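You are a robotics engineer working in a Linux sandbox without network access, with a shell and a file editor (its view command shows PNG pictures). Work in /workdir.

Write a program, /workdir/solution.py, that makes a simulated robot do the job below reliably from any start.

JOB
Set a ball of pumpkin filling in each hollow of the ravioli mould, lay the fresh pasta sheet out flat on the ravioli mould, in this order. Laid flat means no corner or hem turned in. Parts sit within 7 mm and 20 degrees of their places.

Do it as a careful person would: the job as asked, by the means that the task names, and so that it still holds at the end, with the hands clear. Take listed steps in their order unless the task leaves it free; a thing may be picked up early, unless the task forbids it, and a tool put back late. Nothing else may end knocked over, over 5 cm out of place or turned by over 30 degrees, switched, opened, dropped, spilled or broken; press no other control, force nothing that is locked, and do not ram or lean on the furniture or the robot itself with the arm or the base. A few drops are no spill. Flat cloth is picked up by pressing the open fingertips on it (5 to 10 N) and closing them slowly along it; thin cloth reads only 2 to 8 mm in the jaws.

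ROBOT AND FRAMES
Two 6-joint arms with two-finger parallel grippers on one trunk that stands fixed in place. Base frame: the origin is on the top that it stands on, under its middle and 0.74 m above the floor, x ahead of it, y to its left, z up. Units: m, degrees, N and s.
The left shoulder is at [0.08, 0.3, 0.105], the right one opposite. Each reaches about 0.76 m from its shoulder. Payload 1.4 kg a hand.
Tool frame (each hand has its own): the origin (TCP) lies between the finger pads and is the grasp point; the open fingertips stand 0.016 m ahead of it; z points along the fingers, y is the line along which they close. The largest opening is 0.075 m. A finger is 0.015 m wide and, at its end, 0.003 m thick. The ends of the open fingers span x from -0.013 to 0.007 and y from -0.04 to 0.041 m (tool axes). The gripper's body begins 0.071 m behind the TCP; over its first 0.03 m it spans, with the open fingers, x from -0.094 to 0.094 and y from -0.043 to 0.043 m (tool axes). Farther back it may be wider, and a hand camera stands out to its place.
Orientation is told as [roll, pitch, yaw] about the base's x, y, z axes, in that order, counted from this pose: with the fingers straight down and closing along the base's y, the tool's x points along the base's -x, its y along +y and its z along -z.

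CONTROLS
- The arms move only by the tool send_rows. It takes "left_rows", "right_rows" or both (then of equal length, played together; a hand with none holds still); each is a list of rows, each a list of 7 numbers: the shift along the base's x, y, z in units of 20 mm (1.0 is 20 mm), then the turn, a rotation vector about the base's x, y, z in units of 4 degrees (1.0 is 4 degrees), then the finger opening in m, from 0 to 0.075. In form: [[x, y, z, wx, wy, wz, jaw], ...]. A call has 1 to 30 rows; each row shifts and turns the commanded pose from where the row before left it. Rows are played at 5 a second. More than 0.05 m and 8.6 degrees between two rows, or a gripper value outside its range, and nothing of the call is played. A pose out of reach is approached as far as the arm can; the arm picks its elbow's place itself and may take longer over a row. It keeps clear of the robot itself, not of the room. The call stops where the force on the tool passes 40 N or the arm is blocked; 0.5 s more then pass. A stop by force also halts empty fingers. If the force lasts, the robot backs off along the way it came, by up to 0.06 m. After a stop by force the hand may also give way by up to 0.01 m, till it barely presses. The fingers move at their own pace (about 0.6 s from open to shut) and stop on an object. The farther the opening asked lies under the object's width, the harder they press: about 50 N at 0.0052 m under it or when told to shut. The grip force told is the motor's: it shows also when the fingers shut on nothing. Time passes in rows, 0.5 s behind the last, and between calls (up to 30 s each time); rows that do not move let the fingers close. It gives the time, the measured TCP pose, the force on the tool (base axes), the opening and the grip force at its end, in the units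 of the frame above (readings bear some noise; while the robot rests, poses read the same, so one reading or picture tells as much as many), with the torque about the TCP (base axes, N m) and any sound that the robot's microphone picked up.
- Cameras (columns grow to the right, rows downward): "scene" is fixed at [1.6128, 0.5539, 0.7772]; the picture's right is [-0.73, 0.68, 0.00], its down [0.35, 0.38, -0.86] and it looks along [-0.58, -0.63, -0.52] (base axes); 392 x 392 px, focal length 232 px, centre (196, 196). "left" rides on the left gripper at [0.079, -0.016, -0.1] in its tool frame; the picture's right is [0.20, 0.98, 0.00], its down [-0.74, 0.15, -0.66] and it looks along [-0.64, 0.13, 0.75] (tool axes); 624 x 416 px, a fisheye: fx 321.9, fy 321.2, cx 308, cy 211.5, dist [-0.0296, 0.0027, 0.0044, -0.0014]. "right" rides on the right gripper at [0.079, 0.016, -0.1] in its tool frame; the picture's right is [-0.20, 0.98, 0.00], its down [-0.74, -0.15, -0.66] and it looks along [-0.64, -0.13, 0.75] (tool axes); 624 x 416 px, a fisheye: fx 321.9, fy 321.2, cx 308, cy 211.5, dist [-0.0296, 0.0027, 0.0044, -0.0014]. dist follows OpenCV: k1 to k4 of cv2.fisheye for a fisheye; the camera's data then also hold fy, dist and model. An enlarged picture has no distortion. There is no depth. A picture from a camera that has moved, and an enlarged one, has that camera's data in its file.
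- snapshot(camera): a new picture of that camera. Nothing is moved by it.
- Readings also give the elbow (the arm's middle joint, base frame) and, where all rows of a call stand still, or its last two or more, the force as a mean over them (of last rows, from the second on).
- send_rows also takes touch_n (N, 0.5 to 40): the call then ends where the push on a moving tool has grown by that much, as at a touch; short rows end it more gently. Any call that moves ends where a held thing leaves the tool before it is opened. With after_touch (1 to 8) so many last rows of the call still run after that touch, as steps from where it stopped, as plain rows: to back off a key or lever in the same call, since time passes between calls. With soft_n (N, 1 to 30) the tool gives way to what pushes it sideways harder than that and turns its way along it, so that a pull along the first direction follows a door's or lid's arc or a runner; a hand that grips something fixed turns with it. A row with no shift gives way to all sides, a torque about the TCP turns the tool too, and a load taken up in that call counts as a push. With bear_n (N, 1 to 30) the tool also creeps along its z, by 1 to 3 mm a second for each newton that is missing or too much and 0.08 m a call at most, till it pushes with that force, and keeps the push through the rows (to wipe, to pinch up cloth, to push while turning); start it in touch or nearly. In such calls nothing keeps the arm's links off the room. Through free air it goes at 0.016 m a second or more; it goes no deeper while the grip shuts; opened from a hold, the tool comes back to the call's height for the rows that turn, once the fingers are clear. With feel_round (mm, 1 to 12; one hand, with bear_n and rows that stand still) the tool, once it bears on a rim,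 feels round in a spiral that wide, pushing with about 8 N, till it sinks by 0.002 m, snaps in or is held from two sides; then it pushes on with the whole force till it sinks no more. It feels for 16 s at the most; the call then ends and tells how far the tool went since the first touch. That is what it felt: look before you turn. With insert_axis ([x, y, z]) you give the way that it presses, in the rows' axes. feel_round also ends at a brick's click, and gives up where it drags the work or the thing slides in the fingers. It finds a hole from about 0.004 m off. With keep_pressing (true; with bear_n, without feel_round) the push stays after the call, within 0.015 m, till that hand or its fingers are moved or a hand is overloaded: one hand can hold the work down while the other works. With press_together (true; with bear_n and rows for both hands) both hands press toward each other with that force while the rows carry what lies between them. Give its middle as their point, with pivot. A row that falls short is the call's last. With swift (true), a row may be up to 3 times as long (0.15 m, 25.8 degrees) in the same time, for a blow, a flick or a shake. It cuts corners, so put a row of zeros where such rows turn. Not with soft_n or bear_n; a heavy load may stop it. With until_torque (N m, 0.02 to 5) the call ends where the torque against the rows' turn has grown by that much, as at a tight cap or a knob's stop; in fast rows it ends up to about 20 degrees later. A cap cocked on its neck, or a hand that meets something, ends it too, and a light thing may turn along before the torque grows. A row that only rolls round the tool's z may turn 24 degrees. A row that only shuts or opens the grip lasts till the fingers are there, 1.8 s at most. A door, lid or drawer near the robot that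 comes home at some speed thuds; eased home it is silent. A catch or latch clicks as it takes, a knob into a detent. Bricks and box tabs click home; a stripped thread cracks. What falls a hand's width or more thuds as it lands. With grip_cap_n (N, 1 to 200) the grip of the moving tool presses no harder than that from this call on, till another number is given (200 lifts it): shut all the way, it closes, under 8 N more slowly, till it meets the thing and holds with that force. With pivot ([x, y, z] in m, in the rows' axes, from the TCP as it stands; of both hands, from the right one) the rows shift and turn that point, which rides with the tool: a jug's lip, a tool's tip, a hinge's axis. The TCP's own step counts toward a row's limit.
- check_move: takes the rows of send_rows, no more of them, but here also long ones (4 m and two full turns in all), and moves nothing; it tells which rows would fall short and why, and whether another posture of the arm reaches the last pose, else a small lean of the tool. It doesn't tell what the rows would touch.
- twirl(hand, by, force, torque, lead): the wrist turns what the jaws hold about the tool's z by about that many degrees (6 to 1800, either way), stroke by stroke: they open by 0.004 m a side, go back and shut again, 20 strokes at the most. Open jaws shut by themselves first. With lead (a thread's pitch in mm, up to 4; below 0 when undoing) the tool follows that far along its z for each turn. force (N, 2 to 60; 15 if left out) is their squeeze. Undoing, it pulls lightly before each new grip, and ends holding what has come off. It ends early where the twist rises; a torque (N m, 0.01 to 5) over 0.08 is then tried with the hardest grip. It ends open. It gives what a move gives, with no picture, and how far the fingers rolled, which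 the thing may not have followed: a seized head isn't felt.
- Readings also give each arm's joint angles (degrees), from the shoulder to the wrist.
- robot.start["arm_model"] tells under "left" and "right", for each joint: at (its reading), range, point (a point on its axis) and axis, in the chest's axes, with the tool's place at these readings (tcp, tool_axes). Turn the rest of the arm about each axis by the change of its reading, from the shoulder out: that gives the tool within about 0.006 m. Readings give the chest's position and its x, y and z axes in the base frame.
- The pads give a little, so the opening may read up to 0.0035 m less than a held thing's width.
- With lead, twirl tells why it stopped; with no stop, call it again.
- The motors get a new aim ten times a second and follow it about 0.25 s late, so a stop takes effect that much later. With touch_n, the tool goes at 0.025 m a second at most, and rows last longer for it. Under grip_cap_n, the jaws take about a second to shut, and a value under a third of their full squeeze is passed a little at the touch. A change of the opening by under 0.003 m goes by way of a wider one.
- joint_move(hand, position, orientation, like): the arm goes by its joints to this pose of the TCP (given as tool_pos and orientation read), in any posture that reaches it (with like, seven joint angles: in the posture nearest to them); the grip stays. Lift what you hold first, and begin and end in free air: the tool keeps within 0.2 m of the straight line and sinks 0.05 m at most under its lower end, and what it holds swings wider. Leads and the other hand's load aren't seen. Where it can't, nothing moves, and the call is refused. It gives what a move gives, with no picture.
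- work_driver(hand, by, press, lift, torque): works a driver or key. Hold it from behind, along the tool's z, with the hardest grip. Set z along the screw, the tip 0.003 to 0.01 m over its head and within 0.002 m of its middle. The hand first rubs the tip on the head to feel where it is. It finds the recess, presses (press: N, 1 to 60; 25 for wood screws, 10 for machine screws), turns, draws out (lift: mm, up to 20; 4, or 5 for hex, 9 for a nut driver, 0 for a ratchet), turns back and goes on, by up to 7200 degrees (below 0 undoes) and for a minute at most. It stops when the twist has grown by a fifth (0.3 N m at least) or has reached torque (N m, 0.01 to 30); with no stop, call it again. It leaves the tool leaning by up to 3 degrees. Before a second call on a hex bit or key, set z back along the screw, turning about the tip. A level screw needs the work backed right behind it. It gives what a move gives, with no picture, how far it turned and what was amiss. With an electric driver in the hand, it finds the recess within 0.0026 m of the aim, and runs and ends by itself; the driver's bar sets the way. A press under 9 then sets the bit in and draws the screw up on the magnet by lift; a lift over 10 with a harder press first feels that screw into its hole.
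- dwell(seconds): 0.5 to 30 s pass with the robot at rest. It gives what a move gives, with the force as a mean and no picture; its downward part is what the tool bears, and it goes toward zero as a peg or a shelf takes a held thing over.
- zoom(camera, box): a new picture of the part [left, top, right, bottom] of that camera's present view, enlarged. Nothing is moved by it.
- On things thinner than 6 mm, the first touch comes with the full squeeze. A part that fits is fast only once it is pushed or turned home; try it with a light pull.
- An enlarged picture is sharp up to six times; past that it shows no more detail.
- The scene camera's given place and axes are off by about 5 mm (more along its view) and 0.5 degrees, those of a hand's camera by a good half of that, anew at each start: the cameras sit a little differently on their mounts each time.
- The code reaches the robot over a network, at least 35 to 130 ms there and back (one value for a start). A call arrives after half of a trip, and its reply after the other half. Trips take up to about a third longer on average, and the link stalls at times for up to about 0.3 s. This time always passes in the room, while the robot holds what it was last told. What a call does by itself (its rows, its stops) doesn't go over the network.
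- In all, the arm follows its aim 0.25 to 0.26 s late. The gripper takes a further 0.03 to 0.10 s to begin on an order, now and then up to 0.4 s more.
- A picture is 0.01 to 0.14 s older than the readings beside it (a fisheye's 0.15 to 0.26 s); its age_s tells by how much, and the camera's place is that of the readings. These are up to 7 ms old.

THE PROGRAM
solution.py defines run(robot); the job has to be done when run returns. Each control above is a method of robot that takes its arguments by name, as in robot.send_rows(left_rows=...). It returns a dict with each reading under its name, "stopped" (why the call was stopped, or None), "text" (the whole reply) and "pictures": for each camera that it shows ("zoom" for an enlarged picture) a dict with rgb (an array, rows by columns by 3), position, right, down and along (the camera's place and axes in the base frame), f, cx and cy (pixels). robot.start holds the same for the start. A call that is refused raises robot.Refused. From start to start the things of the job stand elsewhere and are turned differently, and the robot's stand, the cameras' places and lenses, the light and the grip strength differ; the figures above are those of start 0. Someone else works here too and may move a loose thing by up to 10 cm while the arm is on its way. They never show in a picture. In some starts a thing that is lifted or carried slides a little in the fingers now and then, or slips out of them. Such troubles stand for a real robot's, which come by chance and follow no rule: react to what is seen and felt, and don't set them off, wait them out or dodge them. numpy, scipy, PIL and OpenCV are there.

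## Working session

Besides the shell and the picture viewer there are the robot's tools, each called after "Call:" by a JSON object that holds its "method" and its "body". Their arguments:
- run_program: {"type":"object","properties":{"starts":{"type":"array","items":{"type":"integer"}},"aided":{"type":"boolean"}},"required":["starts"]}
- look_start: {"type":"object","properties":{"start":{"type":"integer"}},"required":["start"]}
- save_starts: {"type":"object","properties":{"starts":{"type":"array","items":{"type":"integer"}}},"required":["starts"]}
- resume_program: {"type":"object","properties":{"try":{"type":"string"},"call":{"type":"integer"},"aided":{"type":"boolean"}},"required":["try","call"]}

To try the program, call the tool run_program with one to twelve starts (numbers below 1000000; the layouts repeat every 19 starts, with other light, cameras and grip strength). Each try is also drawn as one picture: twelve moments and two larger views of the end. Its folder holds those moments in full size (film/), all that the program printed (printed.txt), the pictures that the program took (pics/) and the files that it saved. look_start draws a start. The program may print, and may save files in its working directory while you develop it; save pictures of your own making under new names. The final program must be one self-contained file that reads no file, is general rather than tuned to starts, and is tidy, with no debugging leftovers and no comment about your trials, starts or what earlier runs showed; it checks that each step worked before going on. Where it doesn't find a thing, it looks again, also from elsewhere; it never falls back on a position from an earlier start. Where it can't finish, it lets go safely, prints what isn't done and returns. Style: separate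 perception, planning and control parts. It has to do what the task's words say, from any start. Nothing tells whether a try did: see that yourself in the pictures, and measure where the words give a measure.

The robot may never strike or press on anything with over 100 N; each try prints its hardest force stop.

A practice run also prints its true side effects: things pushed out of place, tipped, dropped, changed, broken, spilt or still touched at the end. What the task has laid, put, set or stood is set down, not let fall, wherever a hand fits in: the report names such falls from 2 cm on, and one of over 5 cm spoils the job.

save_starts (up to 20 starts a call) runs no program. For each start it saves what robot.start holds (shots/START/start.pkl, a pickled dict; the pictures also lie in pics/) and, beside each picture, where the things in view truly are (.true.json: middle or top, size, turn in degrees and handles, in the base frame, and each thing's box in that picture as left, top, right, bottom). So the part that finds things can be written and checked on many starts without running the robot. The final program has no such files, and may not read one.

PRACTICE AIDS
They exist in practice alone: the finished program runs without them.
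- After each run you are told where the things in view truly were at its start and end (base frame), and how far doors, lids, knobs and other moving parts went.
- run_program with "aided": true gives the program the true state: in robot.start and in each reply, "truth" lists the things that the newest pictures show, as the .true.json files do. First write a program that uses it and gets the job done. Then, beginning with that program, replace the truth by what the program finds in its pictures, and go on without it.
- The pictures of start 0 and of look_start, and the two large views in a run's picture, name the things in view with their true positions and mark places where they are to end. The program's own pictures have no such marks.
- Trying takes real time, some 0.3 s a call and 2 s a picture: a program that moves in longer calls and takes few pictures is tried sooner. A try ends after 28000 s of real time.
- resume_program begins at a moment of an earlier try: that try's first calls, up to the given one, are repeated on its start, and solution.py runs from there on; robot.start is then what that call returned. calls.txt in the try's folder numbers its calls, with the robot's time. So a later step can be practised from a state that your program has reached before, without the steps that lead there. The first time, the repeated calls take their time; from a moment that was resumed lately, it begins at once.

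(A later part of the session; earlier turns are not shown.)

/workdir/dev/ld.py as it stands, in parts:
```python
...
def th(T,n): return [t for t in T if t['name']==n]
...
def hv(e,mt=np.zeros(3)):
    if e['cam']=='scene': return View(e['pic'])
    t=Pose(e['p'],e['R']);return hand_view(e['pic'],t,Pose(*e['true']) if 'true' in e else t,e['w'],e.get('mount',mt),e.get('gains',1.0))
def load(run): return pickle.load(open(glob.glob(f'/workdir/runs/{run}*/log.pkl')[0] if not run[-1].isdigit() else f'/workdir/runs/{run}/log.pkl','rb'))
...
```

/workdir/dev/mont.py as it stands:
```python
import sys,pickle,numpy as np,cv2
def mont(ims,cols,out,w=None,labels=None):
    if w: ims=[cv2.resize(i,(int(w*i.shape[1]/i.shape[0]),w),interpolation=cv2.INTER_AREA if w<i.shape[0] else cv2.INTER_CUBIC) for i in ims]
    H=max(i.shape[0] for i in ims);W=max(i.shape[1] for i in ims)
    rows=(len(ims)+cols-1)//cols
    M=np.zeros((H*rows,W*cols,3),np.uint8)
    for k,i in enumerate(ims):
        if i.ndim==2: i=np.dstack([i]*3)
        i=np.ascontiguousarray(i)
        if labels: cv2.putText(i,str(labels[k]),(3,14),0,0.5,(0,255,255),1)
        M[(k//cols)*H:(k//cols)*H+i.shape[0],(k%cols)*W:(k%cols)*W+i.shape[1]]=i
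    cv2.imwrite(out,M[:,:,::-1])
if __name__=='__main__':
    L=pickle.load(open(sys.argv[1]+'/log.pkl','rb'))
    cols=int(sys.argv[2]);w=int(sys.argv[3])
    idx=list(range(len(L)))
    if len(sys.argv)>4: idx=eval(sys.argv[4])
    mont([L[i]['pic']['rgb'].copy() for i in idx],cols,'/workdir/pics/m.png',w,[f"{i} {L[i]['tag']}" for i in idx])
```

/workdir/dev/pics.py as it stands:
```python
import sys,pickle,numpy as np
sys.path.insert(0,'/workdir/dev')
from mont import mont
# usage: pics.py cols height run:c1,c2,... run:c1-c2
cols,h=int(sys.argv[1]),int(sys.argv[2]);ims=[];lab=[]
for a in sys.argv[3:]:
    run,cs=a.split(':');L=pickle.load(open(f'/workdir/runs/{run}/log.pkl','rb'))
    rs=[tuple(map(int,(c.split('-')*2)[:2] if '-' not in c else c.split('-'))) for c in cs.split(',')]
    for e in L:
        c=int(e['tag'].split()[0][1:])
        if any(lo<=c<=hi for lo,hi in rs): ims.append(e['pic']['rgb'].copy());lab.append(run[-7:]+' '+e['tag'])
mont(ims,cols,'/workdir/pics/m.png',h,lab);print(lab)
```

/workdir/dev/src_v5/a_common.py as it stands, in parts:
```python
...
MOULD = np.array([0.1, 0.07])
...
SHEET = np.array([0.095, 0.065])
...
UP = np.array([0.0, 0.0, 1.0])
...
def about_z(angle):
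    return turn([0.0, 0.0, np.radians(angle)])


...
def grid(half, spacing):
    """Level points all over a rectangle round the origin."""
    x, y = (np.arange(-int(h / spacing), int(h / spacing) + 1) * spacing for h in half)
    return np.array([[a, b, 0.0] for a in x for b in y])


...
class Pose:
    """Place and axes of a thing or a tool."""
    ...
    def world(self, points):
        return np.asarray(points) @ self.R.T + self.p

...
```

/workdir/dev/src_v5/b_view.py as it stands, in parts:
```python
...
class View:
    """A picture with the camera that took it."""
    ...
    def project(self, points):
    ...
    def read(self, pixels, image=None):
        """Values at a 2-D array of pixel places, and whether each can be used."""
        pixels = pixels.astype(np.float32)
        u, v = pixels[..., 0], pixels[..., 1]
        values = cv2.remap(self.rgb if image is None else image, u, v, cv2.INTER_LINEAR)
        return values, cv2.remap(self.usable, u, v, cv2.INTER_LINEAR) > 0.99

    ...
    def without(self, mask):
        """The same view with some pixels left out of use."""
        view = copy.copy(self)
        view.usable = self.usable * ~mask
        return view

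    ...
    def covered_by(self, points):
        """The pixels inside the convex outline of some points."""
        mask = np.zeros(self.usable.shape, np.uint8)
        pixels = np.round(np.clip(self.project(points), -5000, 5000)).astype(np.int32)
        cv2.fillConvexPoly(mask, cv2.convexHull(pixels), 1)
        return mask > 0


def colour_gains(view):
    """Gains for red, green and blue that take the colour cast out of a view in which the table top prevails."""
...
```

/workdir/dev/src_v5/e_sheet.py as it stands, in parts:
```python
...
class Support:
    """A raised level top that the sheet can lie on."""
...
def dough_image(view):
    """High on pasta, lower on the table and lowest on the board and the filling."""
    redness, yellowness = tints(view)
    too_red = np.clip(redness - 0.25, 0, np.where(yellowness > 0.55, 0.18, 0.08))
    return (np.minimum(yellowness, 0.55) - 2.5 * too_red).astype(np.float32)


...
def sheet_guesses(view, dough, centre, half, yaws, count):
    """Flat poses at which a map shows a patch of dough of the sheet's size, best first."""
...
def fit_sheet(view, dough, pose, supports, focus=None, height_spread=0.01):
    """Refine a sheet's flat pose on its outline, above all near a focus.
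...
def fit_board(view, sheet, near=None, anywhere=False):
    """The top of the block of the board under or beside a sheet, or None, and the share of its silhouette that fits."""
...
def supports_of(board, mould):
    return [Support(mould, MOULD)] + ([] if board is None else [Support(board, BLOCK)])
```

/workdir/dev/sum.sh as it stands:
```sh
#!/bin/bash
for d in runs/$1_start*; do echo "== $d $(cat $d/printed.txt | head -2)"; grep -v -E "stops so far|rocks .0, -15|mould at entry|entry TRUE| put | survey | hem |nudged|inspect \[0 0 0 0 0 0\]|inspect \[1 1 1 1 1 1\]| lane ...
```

Call:
{"method": "run_program", "body": {"starts": [63,75,69,74,72,68,70,73,62,67,58,71], "aided": true}}

```text
start 63: the program ran to its end; ended at 405 s after 340 calls; force stops 0; side effects: none; picture: runs/053_start63/film.png
truly, at the start (base frame, m): ravioli mould middle [0.396, 0.1, 0.013], turned 42.0 degrees; fresh pasta sheet middle [0.598, 0.287, 0.024], its own corners [[0.578, 0.18, 0.001], [0.703, 0.309, 0.001], [0.617, 0.396, 0.029], [0.494, 0.266, 0.001]], 98% lying open; ravioli mould top [0.396, 0.1, 0.026], turned 42.0 degrees; pasta board middle [0.615, 0.334, 0.014], turned 76.0 degrees; white platter middle [0.183, -0.129, 0.006], turned 52.0 degrees
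truly, at the end (base frame, m): ravioli mould middle [0.396, 0.1, 0.013], turned 42.0 degrees; fresh pasta sheet middle [0.396, 0.1, 0.032], its own corners [[0.385, -0.013, 0.023], [0.505, 0.131, 0.025], [0.404, 0.209, 0.024], [0.294, 0.073, 0.027]], 100% lying open; ravioli mould top [0.396, 0.1, 0.026], turned 42.0 degrees; white platter middle [0.183, -0.129, 0.006], turned 52.0 degrees

start 75: the program ran to its end; ended at 327 s after 327 calls; force stops 0; side effects: none; picture: runs/053_start75/film.png
truly, at the start (base frame, m): ravioli mould middle [0.409, 0.084, 0.013], turned 26.0 degrees; pumpkin filling ball middle [0.261, -0.126, 0.018], turned -123.0 degrees; fresh pasta sheet middle [0.598, 0.286, 0.026], its own corners [[0.577, 0.175, 0.017], [0.707, 0.308, 0.013], [0.617, 0.396, 0.029], [0.494, 0.265, 0.001]], 99% lying open; ravioli mould top [0.409, 0.084, 0.026], turned 26.0 degrees; pasta board middle [0.619, 0.306, 0.014], turned 68.0 degrees; white platter middle [0.186, -0.14, 0.006], turned 39.0 degrees
truly, at the end (base frame, m): ravioli mould middle [0.409, 0.084, 0.013], turned 26.0 degrees; fresh pasta sheet middle [0.41, 0.084, 0.032], its own corners [[0.347, -0.009, 0.027], [0.521, 0.061, 0.026], [0.469, 0.177, 0.03], [0.304, 0.105, 0.027]], 100% lying open; ravioli mould top [0.409, 0.084, 0.026], turned 26.0 degrees; white platter middle [0.186, -0.14, 0.006], turned 39.0 degrees

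start 69: the program ran to its end; ended at 314 s after 282 calls; force stops 0; side effects: none; picture: runs/053_start69/film.png
truly, at the start (base frame, m): ravioli mould middle [0.38, 0.093, 0.013], turned 32.0 degrees; pumpkin filling ball middle [0.25, -0.099, 0.018], turned -114.0 degrees; fresh pasta sheet middle [0.597, 0.287, 0.016], its own corners [[0.576, 0.177, 0.001], [0.71, 0.312, 0.007], [0.617, 0.393, 0.029], [0.487, 0.266, 0.022]], 96% lying open; ravioli mould top [0.38, 0.093, 0.026], turned 32.0 degrees; pasta board middle [0.578, 0.351, 0.014], turned 18.0 degrees; white platter middle [0.177, -0.124, 0.006], turned 49.0 degrees
truly, at the end (base frame, m): ravioli mould middle [0.38, 0.093, 0.013], turned 32.0 degrees; fresh pasta sheet middle [0.379, 0.094, 0.032], its own corners [[0.334, -0.011, 0.027], [0.493, 0.089, 0.027], [0.423, 0.196, 0.027], [0.27, 0.099, 0.027]], 100% lying open; ravioli mould top [0.38, 0.093, 0.026], turned 32.0 degrees

start 74: the program ran to its end; ended at 331 s after 304 calls; force stops 0; side effects: none; picture: runs/053_start74/film.png
truly, at the start (base frame, m): ravioli mould middle [0.388, 0.069, 0.013], turned 29.0 degrees; pumpkin filling ball middle [0.254, -0.12, 0.018], turned -119.0 degrees; fresh pasta sheet middle [0.597, 0.287, 0.023], its own corners [[0.576, 0.18, 0.001], [0.703, 0.305, 0.004], [0.617, 0.395, 0.024], [0.487, 0.265, 0.029]], 99% lying open; ravioli mould top [0.388, 0.069, 0.026], turned 29.0 degrees; pasta board middle [0.558, 0.304, 0.014], turned 14.0 degrees; white platter middle [0.18, -0.138, 0.006], turned 43.0 degrees
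truly, at the end (base frame, m): ravioli mould middle [0.388, 0.069, 0.013], turned 29.0 degrees; pumpkin filling ball middle [0.428, 0.127, 0.021], turned -75.0 degrees; fresh pasta sheet middle [0.384, 0.069, 0.032], its own corners [[0.339, -0.037, 0.027], [0.498, 0.064, 0.027], [0.429, 0.17, 0.026], [0.274, 0.073, 0.027]], 100% lying open; ravioli mould top [0.388, 0.069, 0.026], turned 29.0 degrees; white platter middle [0.18, -0.138, 0.006], turned 43.0 degrees

start 72: the program ran to its end; ended at 400 s after 335 calls; force stops 0; side effects: none; picture: runs/053_start72/film.png
truly, at the start (base frame, m): ravioli mould middle [0.395, 0.079, 0.013], turned 60.0 degrees; pumpkin filling ball middle [0.261, -0.12, 0.018], turned -118.0 degrees; fresh pasta sheet middle [0.597, 0.287, 0.021], its own corners [[0.573, 0.177, 0.001], [0.707, 0.313, 0.002], [0.618, 0.395, 0.029], [0.489, 0.265, 0.022]], 96% lying open; ravioli mould top [0.395, 0.079, 0.026], turned 60.0 degrees; pasta board middle [0.599, 0.339, 0.014], turned 36.0 degrees; white platter middle [0.187, -0.141, 0.006], turned 45.0 degrees
truly, at the end (base frame, m): ravioli mould middle [0.395, 0.079, 0.013], turned 60.0 degrees; fresh pasta sheet middle [0.391, 0.075, 0.032], its own corners [[0.404, -0.038, 0.027], [0.492, 0.129, 0.027], [0.378, 0.185, 0.027], [0.292, 0.023, 0.026]], 100% lying open; ravioli mould top [0.395, 0.079, 0.026], turned 60.0 degrees; white platter middle [0.187, -0.141, 0.006], turned 45.0 degrees

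start 68: the program ran to its end; ended at 372 s after 301 calls; force stops 0; side effects: none; picture: runs/053_start68/film.png
truly, at the start (base frame, m): ravioli mould middle [0.371, 0.086, 0.013], turned 33.0 degrees; pumpkin filling ball middle [0.253, -0.102, 0.018], turned -117.0 degrees; fresh pasta sheet middle [0.596, 0.288, 0.023], its own corners [[0.571, 0.178, 0.001], [0.705, 0.313, 0.001], [0.617, 0.396, 0.029], [0.487, 0.266, 0.026]], 99% lying open; ravioli mould top [0.371, 0.086, 0.026], turned 33.0 degrees; pasta board middle [0.597, 0.33, 0.014], turned 45.0 degrees; white platter middle [0.179, -0.124, 0.006], turned 46.0 degrees
truly, at the end (base frame, m): ravioli mould middle [0.371, 0.086, 0.013], turned 33.0 degrees; fresh pasta sheet middle [0.369, 0.086, 0.032], its own corners [[0.333, -0.023, 0.027], [0.483, 0.09, 0.027], [0.404, 0.191, 0.026], [0.26, 0.081, 0.027]], 100% lying open; ravioli mould top [0.371, 0.086, 0.026], turned 33.0 degrees

start 70: the program ran to its end; ended at 239 s after 200 calls; force stops 0; side effects: none; picture: runs/053_start70/film.png
truly, at the start (base frame, m): ravioli mould middle [0.401, 0.094, 0.013], turned 39.0 degrees; pumpkin filling ball middle [0.262, -0.127, 0.018], turned -120.0 degrees; fresh pasta sheet middle [0.598, 0.286, 0.026], its own corners [[0.577, 0.172, 0.029], [0.711, 0.307, 0.028], [0.62, 0.394, 0.016], [0.494, 0.261, 0.003]], 98% lying open; ravioli mould top [0.401, 0.094, 0.026], turned 39.0 degrees; pasta board middle [0.595, 0.254, 0.014], turned 50.0 degrees; white platter middle [0.187, -0.143, 0.006], turned 42.0 degrees
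truly, at the end (base frame, m): ravioli mould middle [0.401, 0.094, 0.013], turned 39.0 degrees; fresh pasta sheet middle [0.402, 0.091, 0.032], its own corners [[0.365, -0.018, 0.026], [0.516, 0.096, 0.026], [0.436, 0.196, 0.03], [0.291, 0.085, 0.027]], 100% lying open; ravioli mould top [0.401, 0.094, 0.026], turned 39.0 degrees; white platter middle [0.187, -0.143, 0.006], turned 42.0 degrees

start 73: the program ran to its end; ended at 352 s after 287 calls; force stops 0; side effects: none; picture: runs/053_start73/film.png
truly, at the start (base frame, m): ravioli mould middle [0.411, 0.093, 0.013], turned 28.0 degrees; pumpkin filling ball middle [0.246, -0.094, 0.018], turned -112.0 degrees; fresh pasta sheet middle [0.597, 0.287, 0.027], its own corners [[0.573, 0.18, 0.001], [0.711, 0.307, 0.029], [0.618, 0.394, 0.017], [0.487, 0.266, 0.028]], 100% lying open; ravioli mould top [0.411, 0.093, 0.026], turned 28.0 degrees; pasta board middle [0.607, 0.298, 0.014], turned 29.0 degrees; white platter middle [0.175, -0.122, 0.006], turned 51.0 degrees
truly, at the end (base frame, m): ravioli mould middle [0.411, 0.093, 0.013], turned 28.0 degrees; pumpkin filling ball middle [0.452, 0.148, 0.021], turned -16.0 degrees; fresh pasta sheet middle [0.408, 0.093, 0.032], its own corners [[0.365, -0.013, 0.027], [0.522, 0.089, 0.027], [0.45, 0.195, 0.025], [0.298, 0.095, 0.026]], 100% lying open; ravioli mould top [0.411, 0.093, 0.026], turned 28.0 degrees

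start 62: the program ran to its end; ended at 337 s after 291 calls; force stops 0; side effects: none; picture: runs/053_start62/film.png
truly, at the start (base frame, m): ravioli mould middle [0.404, 0.093, 0.013], turned 61.0 degrees; pumpkin filling ball middle [0.252, -0.109, 0.018], turned -121.0 degrees; fresh pasta sheet middle [0.598, 0.286, 0.026], its own corners [[0.577, 0.172, 0.026], [0.704, 0.308, 0.001], [0.618, 0.396, 0.029], [0.497, 0.264, 0.001]], 99% lying open; ravioli mould top [0.404, 0.093, 0.026], turned 61.0 degrees; pasta board middle [0.595, 0.302, 0.014], turned 75.0 degrees; white platter middle [0.177, -0.126, 0.006], turned 42.0 degrees
truly, at the end (base frame, m): ravioli mould middle [0.404, 0.093, 0.013], turned 61.0 degrees; fresh pasta sheet middle [0.402, 0.09, 0.032], its own corners [[0.422, -0.024, 0.027], [0.499, 0.149, 0.03], [0.382, 0.198, 0.026], [0.307, 0.032, 0.026]], 100% lying open; ravioli mould top [0.404, 0.093, 0.026], turned 61.0 degrees; white platter middle [0.177, -0.126, 0.006], turned 42.0 degrees

start 67: the program ran to its end; ended at 300 s after 249 calls; force stops 0; side effects: none; picture: runs/053_start67/film.png
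truly, at the start (base frame, m): ravioli mould middle [0.4, 0.097, 0.013], turned 43.0 degrees; pumpkin filling ball middle [0.176, -0.216, 0.018], turned 55.0 degrees; pumpkin filling ball middle [0.218, -0.159, 0.018], turned 7.0 degrees; pumpkin filling ball middle [0.264, -0.112, 0.018], turned -113.0 degrees; pumpkin filling ball middle [0.122, -0.163, 0.018], turned -46.0 degrees; pumpkin filling ball middle [0.161, -0.113, 0.018], turned -168.0 degrees; pumpkin filling ball middle [0.207, -0.065, 0.018], turned 47.0 degrees; fresh pasta sheet middle [0.597, 0.287, 0.019], its own corners [[0.572, 0.176, 0.001], [0.707, 0.311, 0.001], [0.619, 0.395, 0.029], [0.489, 0.265, 0.029]], 97% lying open; ravioli mould top [0.4, 0.097, 0.026], turned 43.0 degrees; pasta board middle [0.567, 0.333, 0.014], turned 50.0 degrees; white platter middle [0.192, -0.138, 0.006], turned 49.0 degrees
truly, at the end (base frame, m): ravioli mould middle [0.4, 0.097, 0.013], turned 43.0 degrees; fresh pasta sheet middle [0.399, 0.095, 0.032], its own corners [[0.377, -0.017, 0.027], [0.512, 0.116, 0.027], [0.419, 0.204, 0.027], [0.291, 0.075, 0.027]], 100% lying open; ravioli mould top [0.4, 0.097, 0.026], turned 43.0 degrees; white platter middle [0.192, -0.138, 0.006], turned 49.0 degrees

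start 58: the program ran to its end; ended at 385 s after 318 calls; force stops 0; side effects: none; picture: runs/053_start58/film.png
truly, at the start (base frame, m): ravioli mould middle [0.206, 0.22, 0.013], turned -95.0 degrees; pumpkin filling ball middle [0.104, 0.591, 0.018], turned -90.0 degrees; pumpkin filling ball middle [0.102, 0.52, 0.018], turned -137.0 degrees; pumpkin filling ball middle [0.092, 0.455, 0.018], turned 102.0 degrees; pumpkin filling ball middle [0.178, 0.579, 0.018], turned 169.0 degrees; pumpkin filling ball middle [0.175, 0.516, 0.018], turned 48.0 degrees; pumpkin filling ball middle [0.165, 0.45, 0.018], turned -98.0 degrees; fresh pasta sheet middle [0.131, -0.076, 0.016], its own corners [[0.069, 0.018, 0.001], [0.07, -0.172, 0.001], [0.191, -0.166, 0.029], [0.191, 0.018, 0.032]], 95% lying open; ravioli mould top [0.206, 0.22, 0.026], turned -95.0 degrees; pasta board middle [0.187, -0.112, 0.014], turned -109.0 degrees; white platter middle [0.136, 0.518, 0.006], turned -95.0 degrees
truly, at the end (base frame, m): ravioli mould middle [0.206, 0.22, 0.013], turned -95.0 degrees; fresh pasta sheet middle [0.201, 0.219, 0.032], its own corners [[0.145, 0.315, 0.026], [0.132, 0.128, 0.026], [0.261, 0.127, 0.029], [0.265, 0.303, 0.027]], 98% lying open; ravioli mould top [0.206, 0.22, 0.026], turned -95.0 degrees; white platter middle [0.136, 0.518, 0.006], turned -95.0 degrees; pasta board middle [0.187, -0.112, 0.014], turned -109.0 degrees

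start 71: the program ran to its end; ended at 226 s after 232 calls; force stops 0; side effects: none; picture: runs/053_start71/film.png
truly, at the start (base frame, m): ravioli mould middle [0.192, 0.179, 0.013], turned -86.0 degrees; pumpkin filling ball middle [0.091, 0.585, 0.018], turned -84.0 degrees; pumpkin filling ball middle [0.096, 0.514, 0.018], turned -132.0 degrees; pumpkin filling ball middle [0.092, 0.448, 0.018], turned 108.0 degrees; pumpkin filling ball middle [0.167, 0.58, 0.018], turned 174.0 degrees; pumpkin filling ball middle [0.169, 0.517, 0.018], turned 53.0 degrees; pumpkin filling ball middle [0.166, 0.45, 0.018], turned -93.0 degrees; fresh pasta sheet middle [0.131, -0.075, 0.018], its own corners [[0.069, 0.02, 0.001], [0.071, -0.17, 0.001], [0.192, -0.166, 0.029], [0.191, 0.014, 0.015]], 97% lying open; ravioli mould top [0.192, 0.179, 0.026], turned -86.0 degrees; pasta board middle [0.187, -0.12, 0.014], turned -88.0 degrees; white platter middle [0.13, 0.515, 0.006], turned -90.0 degrees
truly, at the end (base frame, m): ravioli mould middle [0.192, 0.179, 0.013], turned -86.0 degrees; pumpkin filling ball middle [0.165, 0.115, 0.021], turned 130.0 degrees; pumpkin filling ball middle [0.218, 0.244, 0.021], turned 150.0 degrees; pumpkin filling ball middle [0.157, 0.24, 0.021], turned -5.0 degrees; pumpkin filling ball middle [0.226, 0.122, 0.021], turned 56.0 degrees; pumpkin filling ball middle [0.224, 0.183, 0.021], turned -43.0 degrees; pumpkin filling ball middle [0.161, 0.177, 0.021], turned -171.0 degrees; fresh pasta sheet middle [0.131, -0.075, 0.018], its own corners [[0.069, 0.02, 0.001], [0.071, -0.17, 0.001], [0.192, -0.166, 0.029], [0.191, 0.014, 0.015]], 97% lying open; ravioli mould top [0.192, 0.179, 0.026], turned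 -86.0 degrees; white platter middle [0.13, 0.515, 0.006], turned -90.0 degrees
Not done: the hem of the sheet cannot be brought onto the board
```

```bash
cd /workdir; dev/sum.sh 053 200 | grep -E "==|hold|laid|pinched|rock |interrupted|lost ball|not seen" | sed -E 's/ top (0\.[0-9]+).*/ \1/; s/^\[([0-9]+) [0-9]+s\]/\1/; s/\[[0-9, -]+\]$//' | cut -c1-120
```

```text
== runs/053_start58 
234 hold left -1 0 
260 pinched 3.1
273 laid [ 0.9 -8.2] 4 8 TRUE [0,-5,6] [[90,60,1],[-96,54,1],[-85,-74,-2],[91,-60,1]] 0.97 0.044
276 nudge interrupted out of reach
281 laid [ 0.3 -8.8] 4 8 TRUE [0,-5,6] [[90,60,1],[-96,54,1],[-85,-74,-2],[91,-60,1]] 0.97 0.044
298 laid [-0.1 3.6] 3 10 TRUE [-2,6,6] [[89,69,0],[-96,67,1],[-88,-62,2],[89,-50,1]] 0.97 0.044
314 laid [0.5 2.7] 3 6 TRUE [-1,5,6] [[89,69,0],[-98,66,0],[-88,-63,3],[88,-52,1]] 0.98 0.043
== runs/053_start62 
213 hold left 1 -24 
240 pinched 2.2
254 laid [-1.5 0.6] 6 154 TRUE [1,0,6] [[90,71,1],[-98,57,1],[-82,-71,0],[94,-48,1]] 0.98 0.043
269 laid [ 7.3 -0.7] 5 218 TRUE [11,-1,6] [[101,72,0],[-88,58,4],[-76,-69,0],[105,-56,-3]] 1.0 0.035
287 laid [ 2.1 -0.6] 4 182 TRUE [4,0,6] [[94,72,1],[-95,56,4],[-81,-70,0],[100,-55,0]] 1.0 0.036
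== runs/053_start63 
235 hold left 1 -33 
262 pinched 1.5
265 mould not seen at entry
277 laid [ 6.4 -6.1] 12 246 TRUE [5,-6,6] [[88,72,-1],[-97,40,1],[-70,-84,-6],[96,-53,1]] 0.98 0.047
292 laid [ 4. -7.8] 11 138 TRUE [6,-7,6] [[88,73,0],[-97,40,1],[-71,-84,-6],[101,-55,0]] 1.0 0.041
306 laid [ 3.9 -7.1] 11 172 TRUE [5,-6,6] [[88,72,0],[-97,42,1],[-72,-83,-6],[99,-54,0]] 0.99 0.042
319 laid [-2.1 2.7] 11 44 TRUE [-2,3,6] [[83,79,-4],[-103,52,-1],[-80,-74,-2],[93,-46,1]] 0.99 0.041
336 laid [0.1 2.4] 11 73 TRUE [0,0,6] [[84,77,-3],[-102,50,-1],[-79,-76,-2],[94,-48,1]] 1.0 0.041
== runs/053_start67 
189 hold left 1 -18 
215 pinched 2.1
229 laid [-3. 1.4] 3 12 TRUE [-1,1,6] [[90,65,1],[-97,62,1],[-88,-66,2],[87,-55,2]] 0.96 0.043
245 laid [-1.2 0.9] 2 29 TRUE [2,1,6] [[95,68,1],[-95,62,1],[-87,-65,1],[95,-58,1]] 1.0 0.038
== runs/053_start68 
197 hold left 1 -30 
225 pinched 1.5
228 mould not seen at entry
238 laid [ -2.6 -12.6] 14 121 TRUE [-4,-13,5] [[74,69,1],[-108,28,-3],[-77,-92,-14],[97,-47,1]] 0.98 0.042
253 laid [ 0.4 -13.1] 12 97 TRUE [2,-14,5] [[78,69,1],[-104,29,-1],[-74,-92,-13],[103,-56,-1]] 1.0 0.036
269 laid [ 0.6 -6.5] 7 19 TRUE [2,-6,6] [[87,68,1],[-97,49,1],[-83,-78,-3],[98,-59,0]] 1.0 0.037
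283 laid [ 4.7 -0.5] 4 16 TRUE [6,0,6] [[96,71,1],[-91,59,2],[-81,-68,0],[100,-57,0]] 1.0 0.037
297 laid [-0.6 -1.1] 4 10 TRUE [2,-1,6] [[91,71,1],[-96,58,1],[-85,-70,0],[96,-56,1]] 1.0 0.037
== runs/053_start69 
205 hold left 1 -9 
230 pinched 3.1
245 laid [-3.3 5.5] 1 41 TRUE [-2,6,6] [[91,67,1],[-95,71,0],[-92,-58,4],[88,-52,3]] 0.97 0.044
261 laid [-1.1 6.6] -1 2 TRUE [0,6,6] [[95,69,1],[-93,72,0],[-92,-55,4],[89,-58,1]] 1.0 0.039
278 laid [-0.6 -1. ] 1 55 TRUE [0,-1,6] [[94,64,1],[-94,63,1],[-91,-65,1],[90,-63,1]] 1.0 0.04
== runs/053_start70 
141 hold left 1 -18 
167 pinched 2.1
181 laid [-4.4 1.9] 0 53 TRUE [-4,3,6] [[89,64,1],[-96,69,1],[-93,-60,4],[87,-54,1]] 0.98 0.043
196 laid [-1.3 2.5] -2 113 TRUE [1,3,6] [[98,64,0],[-91,71,0],[-91,-57,4],[91,-62,1]] 1.0 0.038
== runs/053_start71 Not done: the hem of the sheet cannot be brought onto the board
== runs/053_start72 
227 hold left 1 -24 
252 pinched 0.0
257 rock 3.0
258 hold left 1 -21 
283 pinched 2.5
286 mould not seen at entry
298 laid [-0.9 1.7] 2 31 TRUE [3,2,6] [[92,64,1],[-90,64,1],[-86,-63,2],[96,-54,1]] 0.98 0.045
314 laid [ 7.3 -2. ] 0 122 TRUE [11,-2,6] [[104,66,-1],[-85,61,1],[-78,-66,1],[105,-62,-1]] 1.0 0.036
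331 laid [-0.2 -2. ] 0 8 TRUE [5,-1,6] [[97,66,1],[-92,59,1],[-83,-68,1],[100,-61,0]] 1.0 0.036
== runs/053_start73 
66 interrupted out of reach
111 interrupted out of reach
202 sheet not seen
226 hold left 1 -21 
252 pinched 2.9
265 laid [ 0.7 -0.5] 5 69 TRUE [2,0,6] [[90,69,1],[-94,57,1],[-81,-70,0],[96,-51,1]] 0.98 0.043
282 laid [-1.1 -1.9] 5 16 TRUE [3,-1,6] [[90,72,1],[-96,56,1],[-82,-72,-1],[99,-55,0]] 1.0 0.039
== runs/053_start74 
231 hold left 1 -3 
256 pinched 3.4
268 laid [-1.5 -1.5] 5 0 TRUE [1,0,6] [[91,67,1],[-96,58,1],[-83,-69,0],[93,-51,2]] 0.98 0.044
285 laid [ 9.7 -1. ] 3 162 TRUE [13,0,6] [[104,68,-2],[-84,60,2],[-76,-67,1],[106,-59,-1]] 1.0 0.036
300 laid [ 0. -1.8] 3 22 TRUE [3,-2,6] [[94,69,1],[-94,58,1],[-85,-68,0],[98,-59,1]] 1.0 0.036
== runs/053_start75 
244 hold left 1 -21 
266 pinched 2.9
279 laid [11.3 10.4] -3 493 TRUE [9,10,7] [[97,66,3],[-78,78,-3],[-80,-49,8],[96,-48,1]] 0.93 0.051
294 laid [10.3 10.4] -3 172 TRUE [11,10,7] [[104,61,-2],[-77,80,-4],[-82,-48,8],[98,-53,1]] 0.97 0.046
308 laid [3.5 1.1] -4 19 TRUE [4,0,6] [[101,54,0],[-84,71,0],[-89,-57,5],[88,-65,1]] 0.99 0.043
323 laid [-1.6 -1.5] -4 0 TRUE [-1,0,6] [[96,56,1],[-91,70,0],[-95,-57,4],[85,-65,1]] 1.0 0.04
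```

```bash
cd /workdir; tail -5 runs/053_start71/dbg.txt | cut -c1-200; tail -22 runs/053_start71/calls.txt | awk '{print $4}' | uniq -c | tr '\n' ' '; echo; grep -E "sheet \[|slide" runs/047_start52/dbg.txt | cut -c1-120; grep -E -A3 "interrupted|not seen" runs/053_start73/dbg.txt | cut -c1-210 | head -14;  grep -B1 "nudge interrupted" runs/053_start58/dbg.txt | cut -c1-330; grep -E "touch" runs/053_start6[38]/dbg.txt runs/053_start75/dbg.txt
```

```text
[216 191s] survey left [191.2 177.9  26.1] 97.0
[216 191s] inspect [1 1 1 1 1 1] [0 1 0 1 1 1] -0,-0,z21,t0 -1,-1,z21,t0 -1,0,z21,t0 -3,-1,z21,t0 -2,1,z21,t0 -0,-0,z21,t0
[224 211s] gains [103.3 100.   97.1]
[224 211s] survey right [213.2 161.6  26. ] -85.3
[227 219s] sheet [ 203.8 -292.8] 2.6 footing -104 TRUE [131,-75,18] 90.5 hem
      1 snapshot       2 send_rows       1 check_move       1 send_rows       1 snapshot       2 zoom       1 check_move       1 send_rows       1 check_move       2 send_rows       1 snapshot       1 check_move       1 send_rows       1 snapshot       1 check_move       2 send_rows       1 check_move       1 send_rows 
[202 214s] sheet [128.1 -82.9] 94.7 footing -32 
[211 227s] slide [ 27.7 -41.6] True [-1.  -0.3  6.6]
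[217 237s] sheet [ 141.4 -126.2] 95.4 footing 6 
[227 251s] slide [12. -4.] True [-0.   3.1  3.4]
[235 263s] sheet [ 150.9 -127.3] 93.0 footing 13 
[66 71s] interrupted out of reach
[99 102s] put 0 err [-0.4 -0.3  0.4]
[105 109s] resync [ 0.7 -4.8 -0.5] [-0.6 -0.1 -0.2]
[111 114s] ! ["left hand out of reach, approached as far as the arm can: row 1 (row 1: the arm would meet the robot's body; short by 0.003 m and 0.0 degrees)"] [0.1096, -0.1497, 0.0331] [84.5, 47.2, 0.0, 58.4, 
[111 114s] interrupted out of reach
[145 148s] resync [-1.7 -2.1  3.6] [-0.6 -0.1 -0.1]
[155 161s] resync [ 0.3  4.1 -3.3] [0.5 0.3 0.1]
[172 177s] resync [ 3.5 -3.4  3.4] [-0.6  0.1 -0.2]
--
[202 211s] sheet not seen
[208 226s] sheet [598.2 283.8] -139.7 footing 5 TRUE [597,287,27] -136.5 h
[219 246s] bears 7.0 3.6
[219 246s] slide [12.  4.] True [ 2.5 -0.7  0.2]
[276 337s] ! ["left hand out of reach, approached as far as the arm can: row 2 (row 2: the arm would meet the robot's body; short by 0.004 m and 0.0 degrees)"] [0.2091, 0.2877, 0.0617] [4.9, -18.3, 0.0, 134.0, 62.1, 90.3, 0.8]
[276 337s] nudge interrupted out of reach
runs/053_start63/dbg.txt:[259 290s] touch 3.3 [66.6 -0.5  6.1] -0.3
runs/053_start68/dbg.txt:[222 264s] touch 5.3 [66.9  0.3  4.1] -1.1
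runs/053_start75/dbg.txt:[263 242s] touch -7.9 [64.6 -3.1 17.3] -0.4
```

```bash
cd /workdir; python3 dev/pics.py 3 330 053_start71:217-232 053_start73:198-208
```

```text
['start71 c217 191s', 'start71 c218 191s', 'start71 c224 211s', 'start71 c227 219s', 'start73 c198 205s', 'start73 c199 205s', 'start73 c202 211s', 'start73 c205 219s', 'start73 c208 226s']
```

View /workdir/pics/m.png

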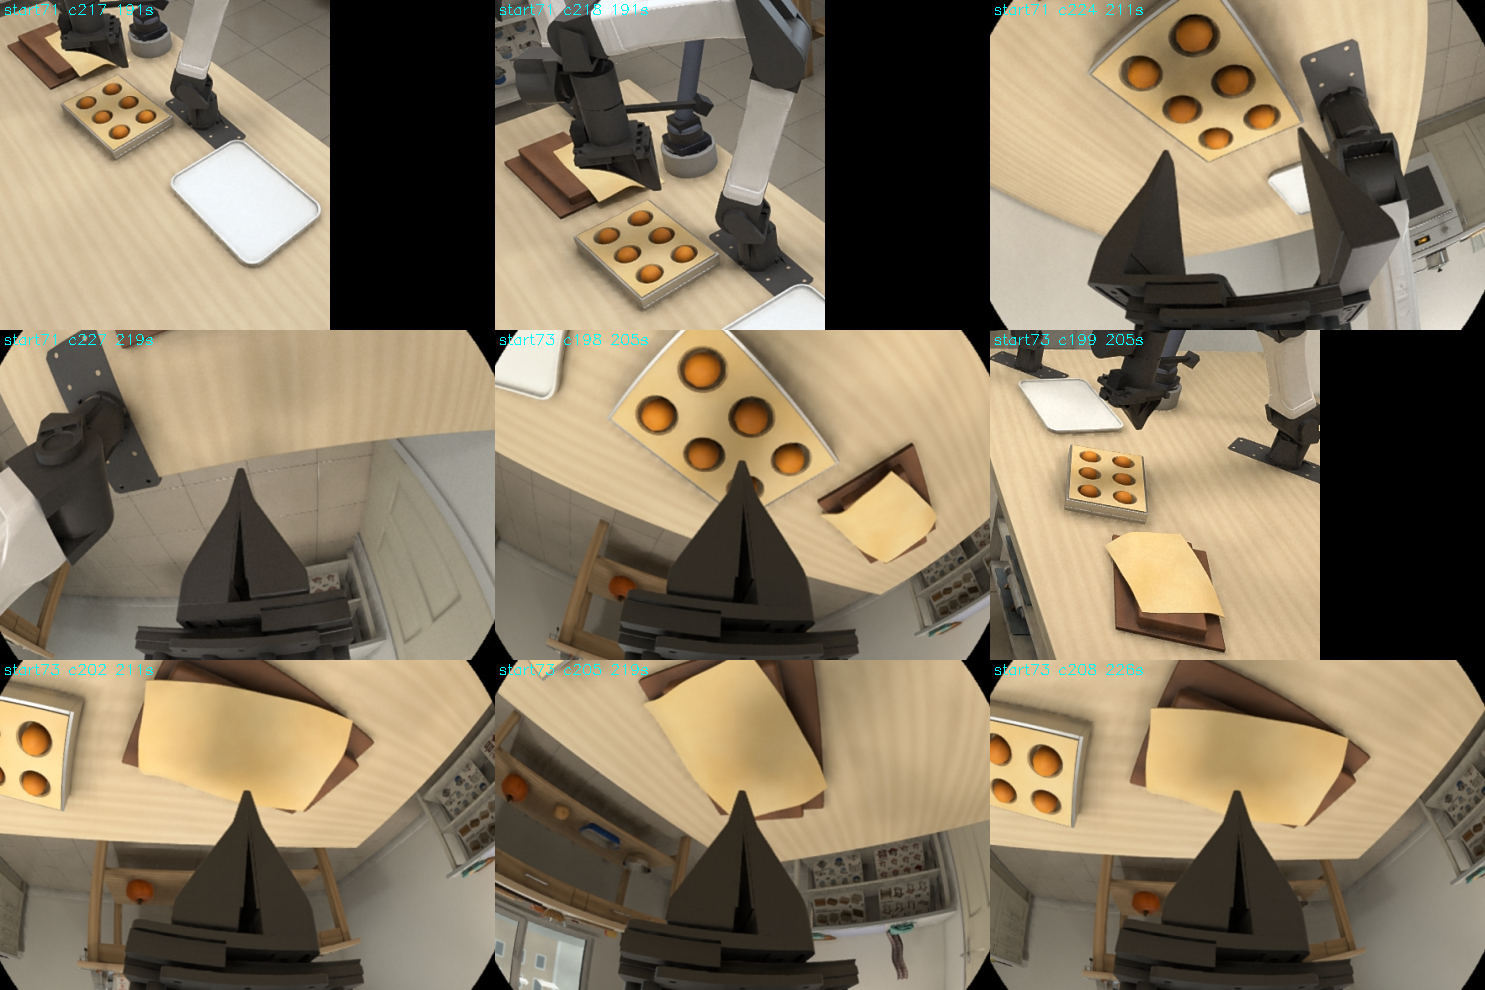

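```bash
cd /workdir; cat > /tmp/t4.py <<'EOF'
exec(open('dev/ld.py').read())
def go(run,c,centre,mould,half=0.15):
    L=load(run);e=[e for e in L if e['tag'].startswith(f'c{c} ')][0]
    view=hv(e)
    if e['cam']=='scene': view=View(e['pic'],colour_gains(View(pickle.load(open('shots/14/start.pkl','rb'))['pictures']['scene'])))
    view = view.without(view.covered_by(mould.world(grid(MOULD, 0.005))));dough=dough_image(view)
    for guess in sheet_guesses(view, dough, np.array(centre), half, np.arange(0, 180, 7.5), 3):
        sheet, board, seen_from = fit_sheet(view, dough, guess, [Support(guess, SHEET + 0.1)])[0], None, view
        for least in (0.35, 0.6):
            board, agreeing = fit_board(seen_from, sheet, board, least < 0.5 or board is None)
            board = board if agreeing > least else None
            sheet, support, seen_from = fit_sheet(view, dough, sheet, supports_of(board, mould))
        v,s=view.read(view.project(sheet.world(grid(SHEET-0.01,0.01))+0.0*UP)[None],dough)
        print(run,c,guess.p*1000,round(guess.yaw),sheet.p*1000,round(sheet.yaw),'support %.2f agree %.2f core %.2f seen %.2f'%(support,agreeing,np.median(v[s]),s.mean()),(seen_from.camera.p-view.camera.p)*1000)
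go('053_start71',227,[0.2,-0.29,0],Pose(np.array([.192,.179,.026]),about_z(-86)))
go('053_start73',202,[0.598,0.287,0],Pose(np.array([.411,.093,.026]),about_z(28)))
go('053_start73',208,[0.598,0.287,0],Pose(np.array([.411,.093,.026]),about_z(28)))
# colour of sheet and table in all views with truth
rows=[]
for d in sorted(glob.glob('runs/053*')):
    L=load(d[5:]);sc=None
    for e in L:
        T=e.get('truth') or [];sh=th(T,'fresh pasta sheet')
        if not sh or sh[0]['lies_open']<0.9 or e['cam']=='scene' or 'gains' not in e: continue
        v=hv(e);dg=dough_image(v);C=np.array(sh[0]['own_corners']);c=np.array(sh[0]['centre'])
        if np.linalg.norm(c-v.camera.p)>0.3: continue
        P=c+0.6*(C-c)[None]*np.linspace(0,1,6)[:,None,None];a,s=v.read(v.project(P),dg)
        if s.sum()>12: rows.append((d[-2:],np.median(a[s])))
for s in sorted({r[0] for r in rows}): print(s,'%.2f %.2f'%(min(r[1] for r in rows if r[0]==s),max(r[1] for r in rows if r[0]==s)),end=' | ')
EOF
python3 /tmp/t4.py
```

```text
053_start71 227 [ 165. -270.   20.] 90 [ 152.3 -288.7   20. ] 93 support 0.56 agree 0.00 core 0.25 seen 0.89 [ 0.  0. -0.]
053_start71 227 [ 190. -295.   20.] 7 [ 204.3 -292.8   20. ] 3 support 0.63 agree 1.00 core 0.25 seen 0.97 [  0.    0.  -37.3]
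053_start73 202 [598. 287.  20.] 38 [608.8 280.   20. ] 41 support 0.51 agree 0.56 core 0.40 seen 0.97 [ 0.   0.  -0.5]
053_start73 202 [658. 287.  20.] 142 [644.9 284.5  20. ] 131 support 0.41 agree 0.61 core 0.40 seen 0.77 [ 0.   0.  -0.7]
053_start73 202 [623. 292.  20.] 30 [608.8 280.   20. ] 41 support 0.51 agree 0.56 core 0.40 seen 0.97 [ 0.   0.  -0.5]
053_start73 208 [603. 287.  20.] 30 [598.2 283.8  20. ] 40 support 0.73 agree 0.70 core 0.40 seen 0.93 [ 0.   0.  -5.7]
053_start73 208 [623. 262.  20.] 172 [622.4 268.6  20. ] 168 support 0.32 agree 0.56 core 0.41 seen 0.71 [  0.    0.  -22.6]
053_start73 208 [653. 272.  20.] 128 [645.4 282.3  20. ] 131 support 0.49 agree 0.65 core 0.40 seen 0.66 [ 0.   0.  -0.5]
58 0.38 0.43 | 62 0.37 0.42 | 63 0.37 0.41 | 67 0.36 0.43 | 68 0.40 0.42 | 69 0.40 0.44 | 70 0.36 0.42 | 71 0.36 0.36 | 72 0.40 0.43 | 73 0.37 0.43 | 74 0.39 0.42 | 75 0.39 0.41 | 
```

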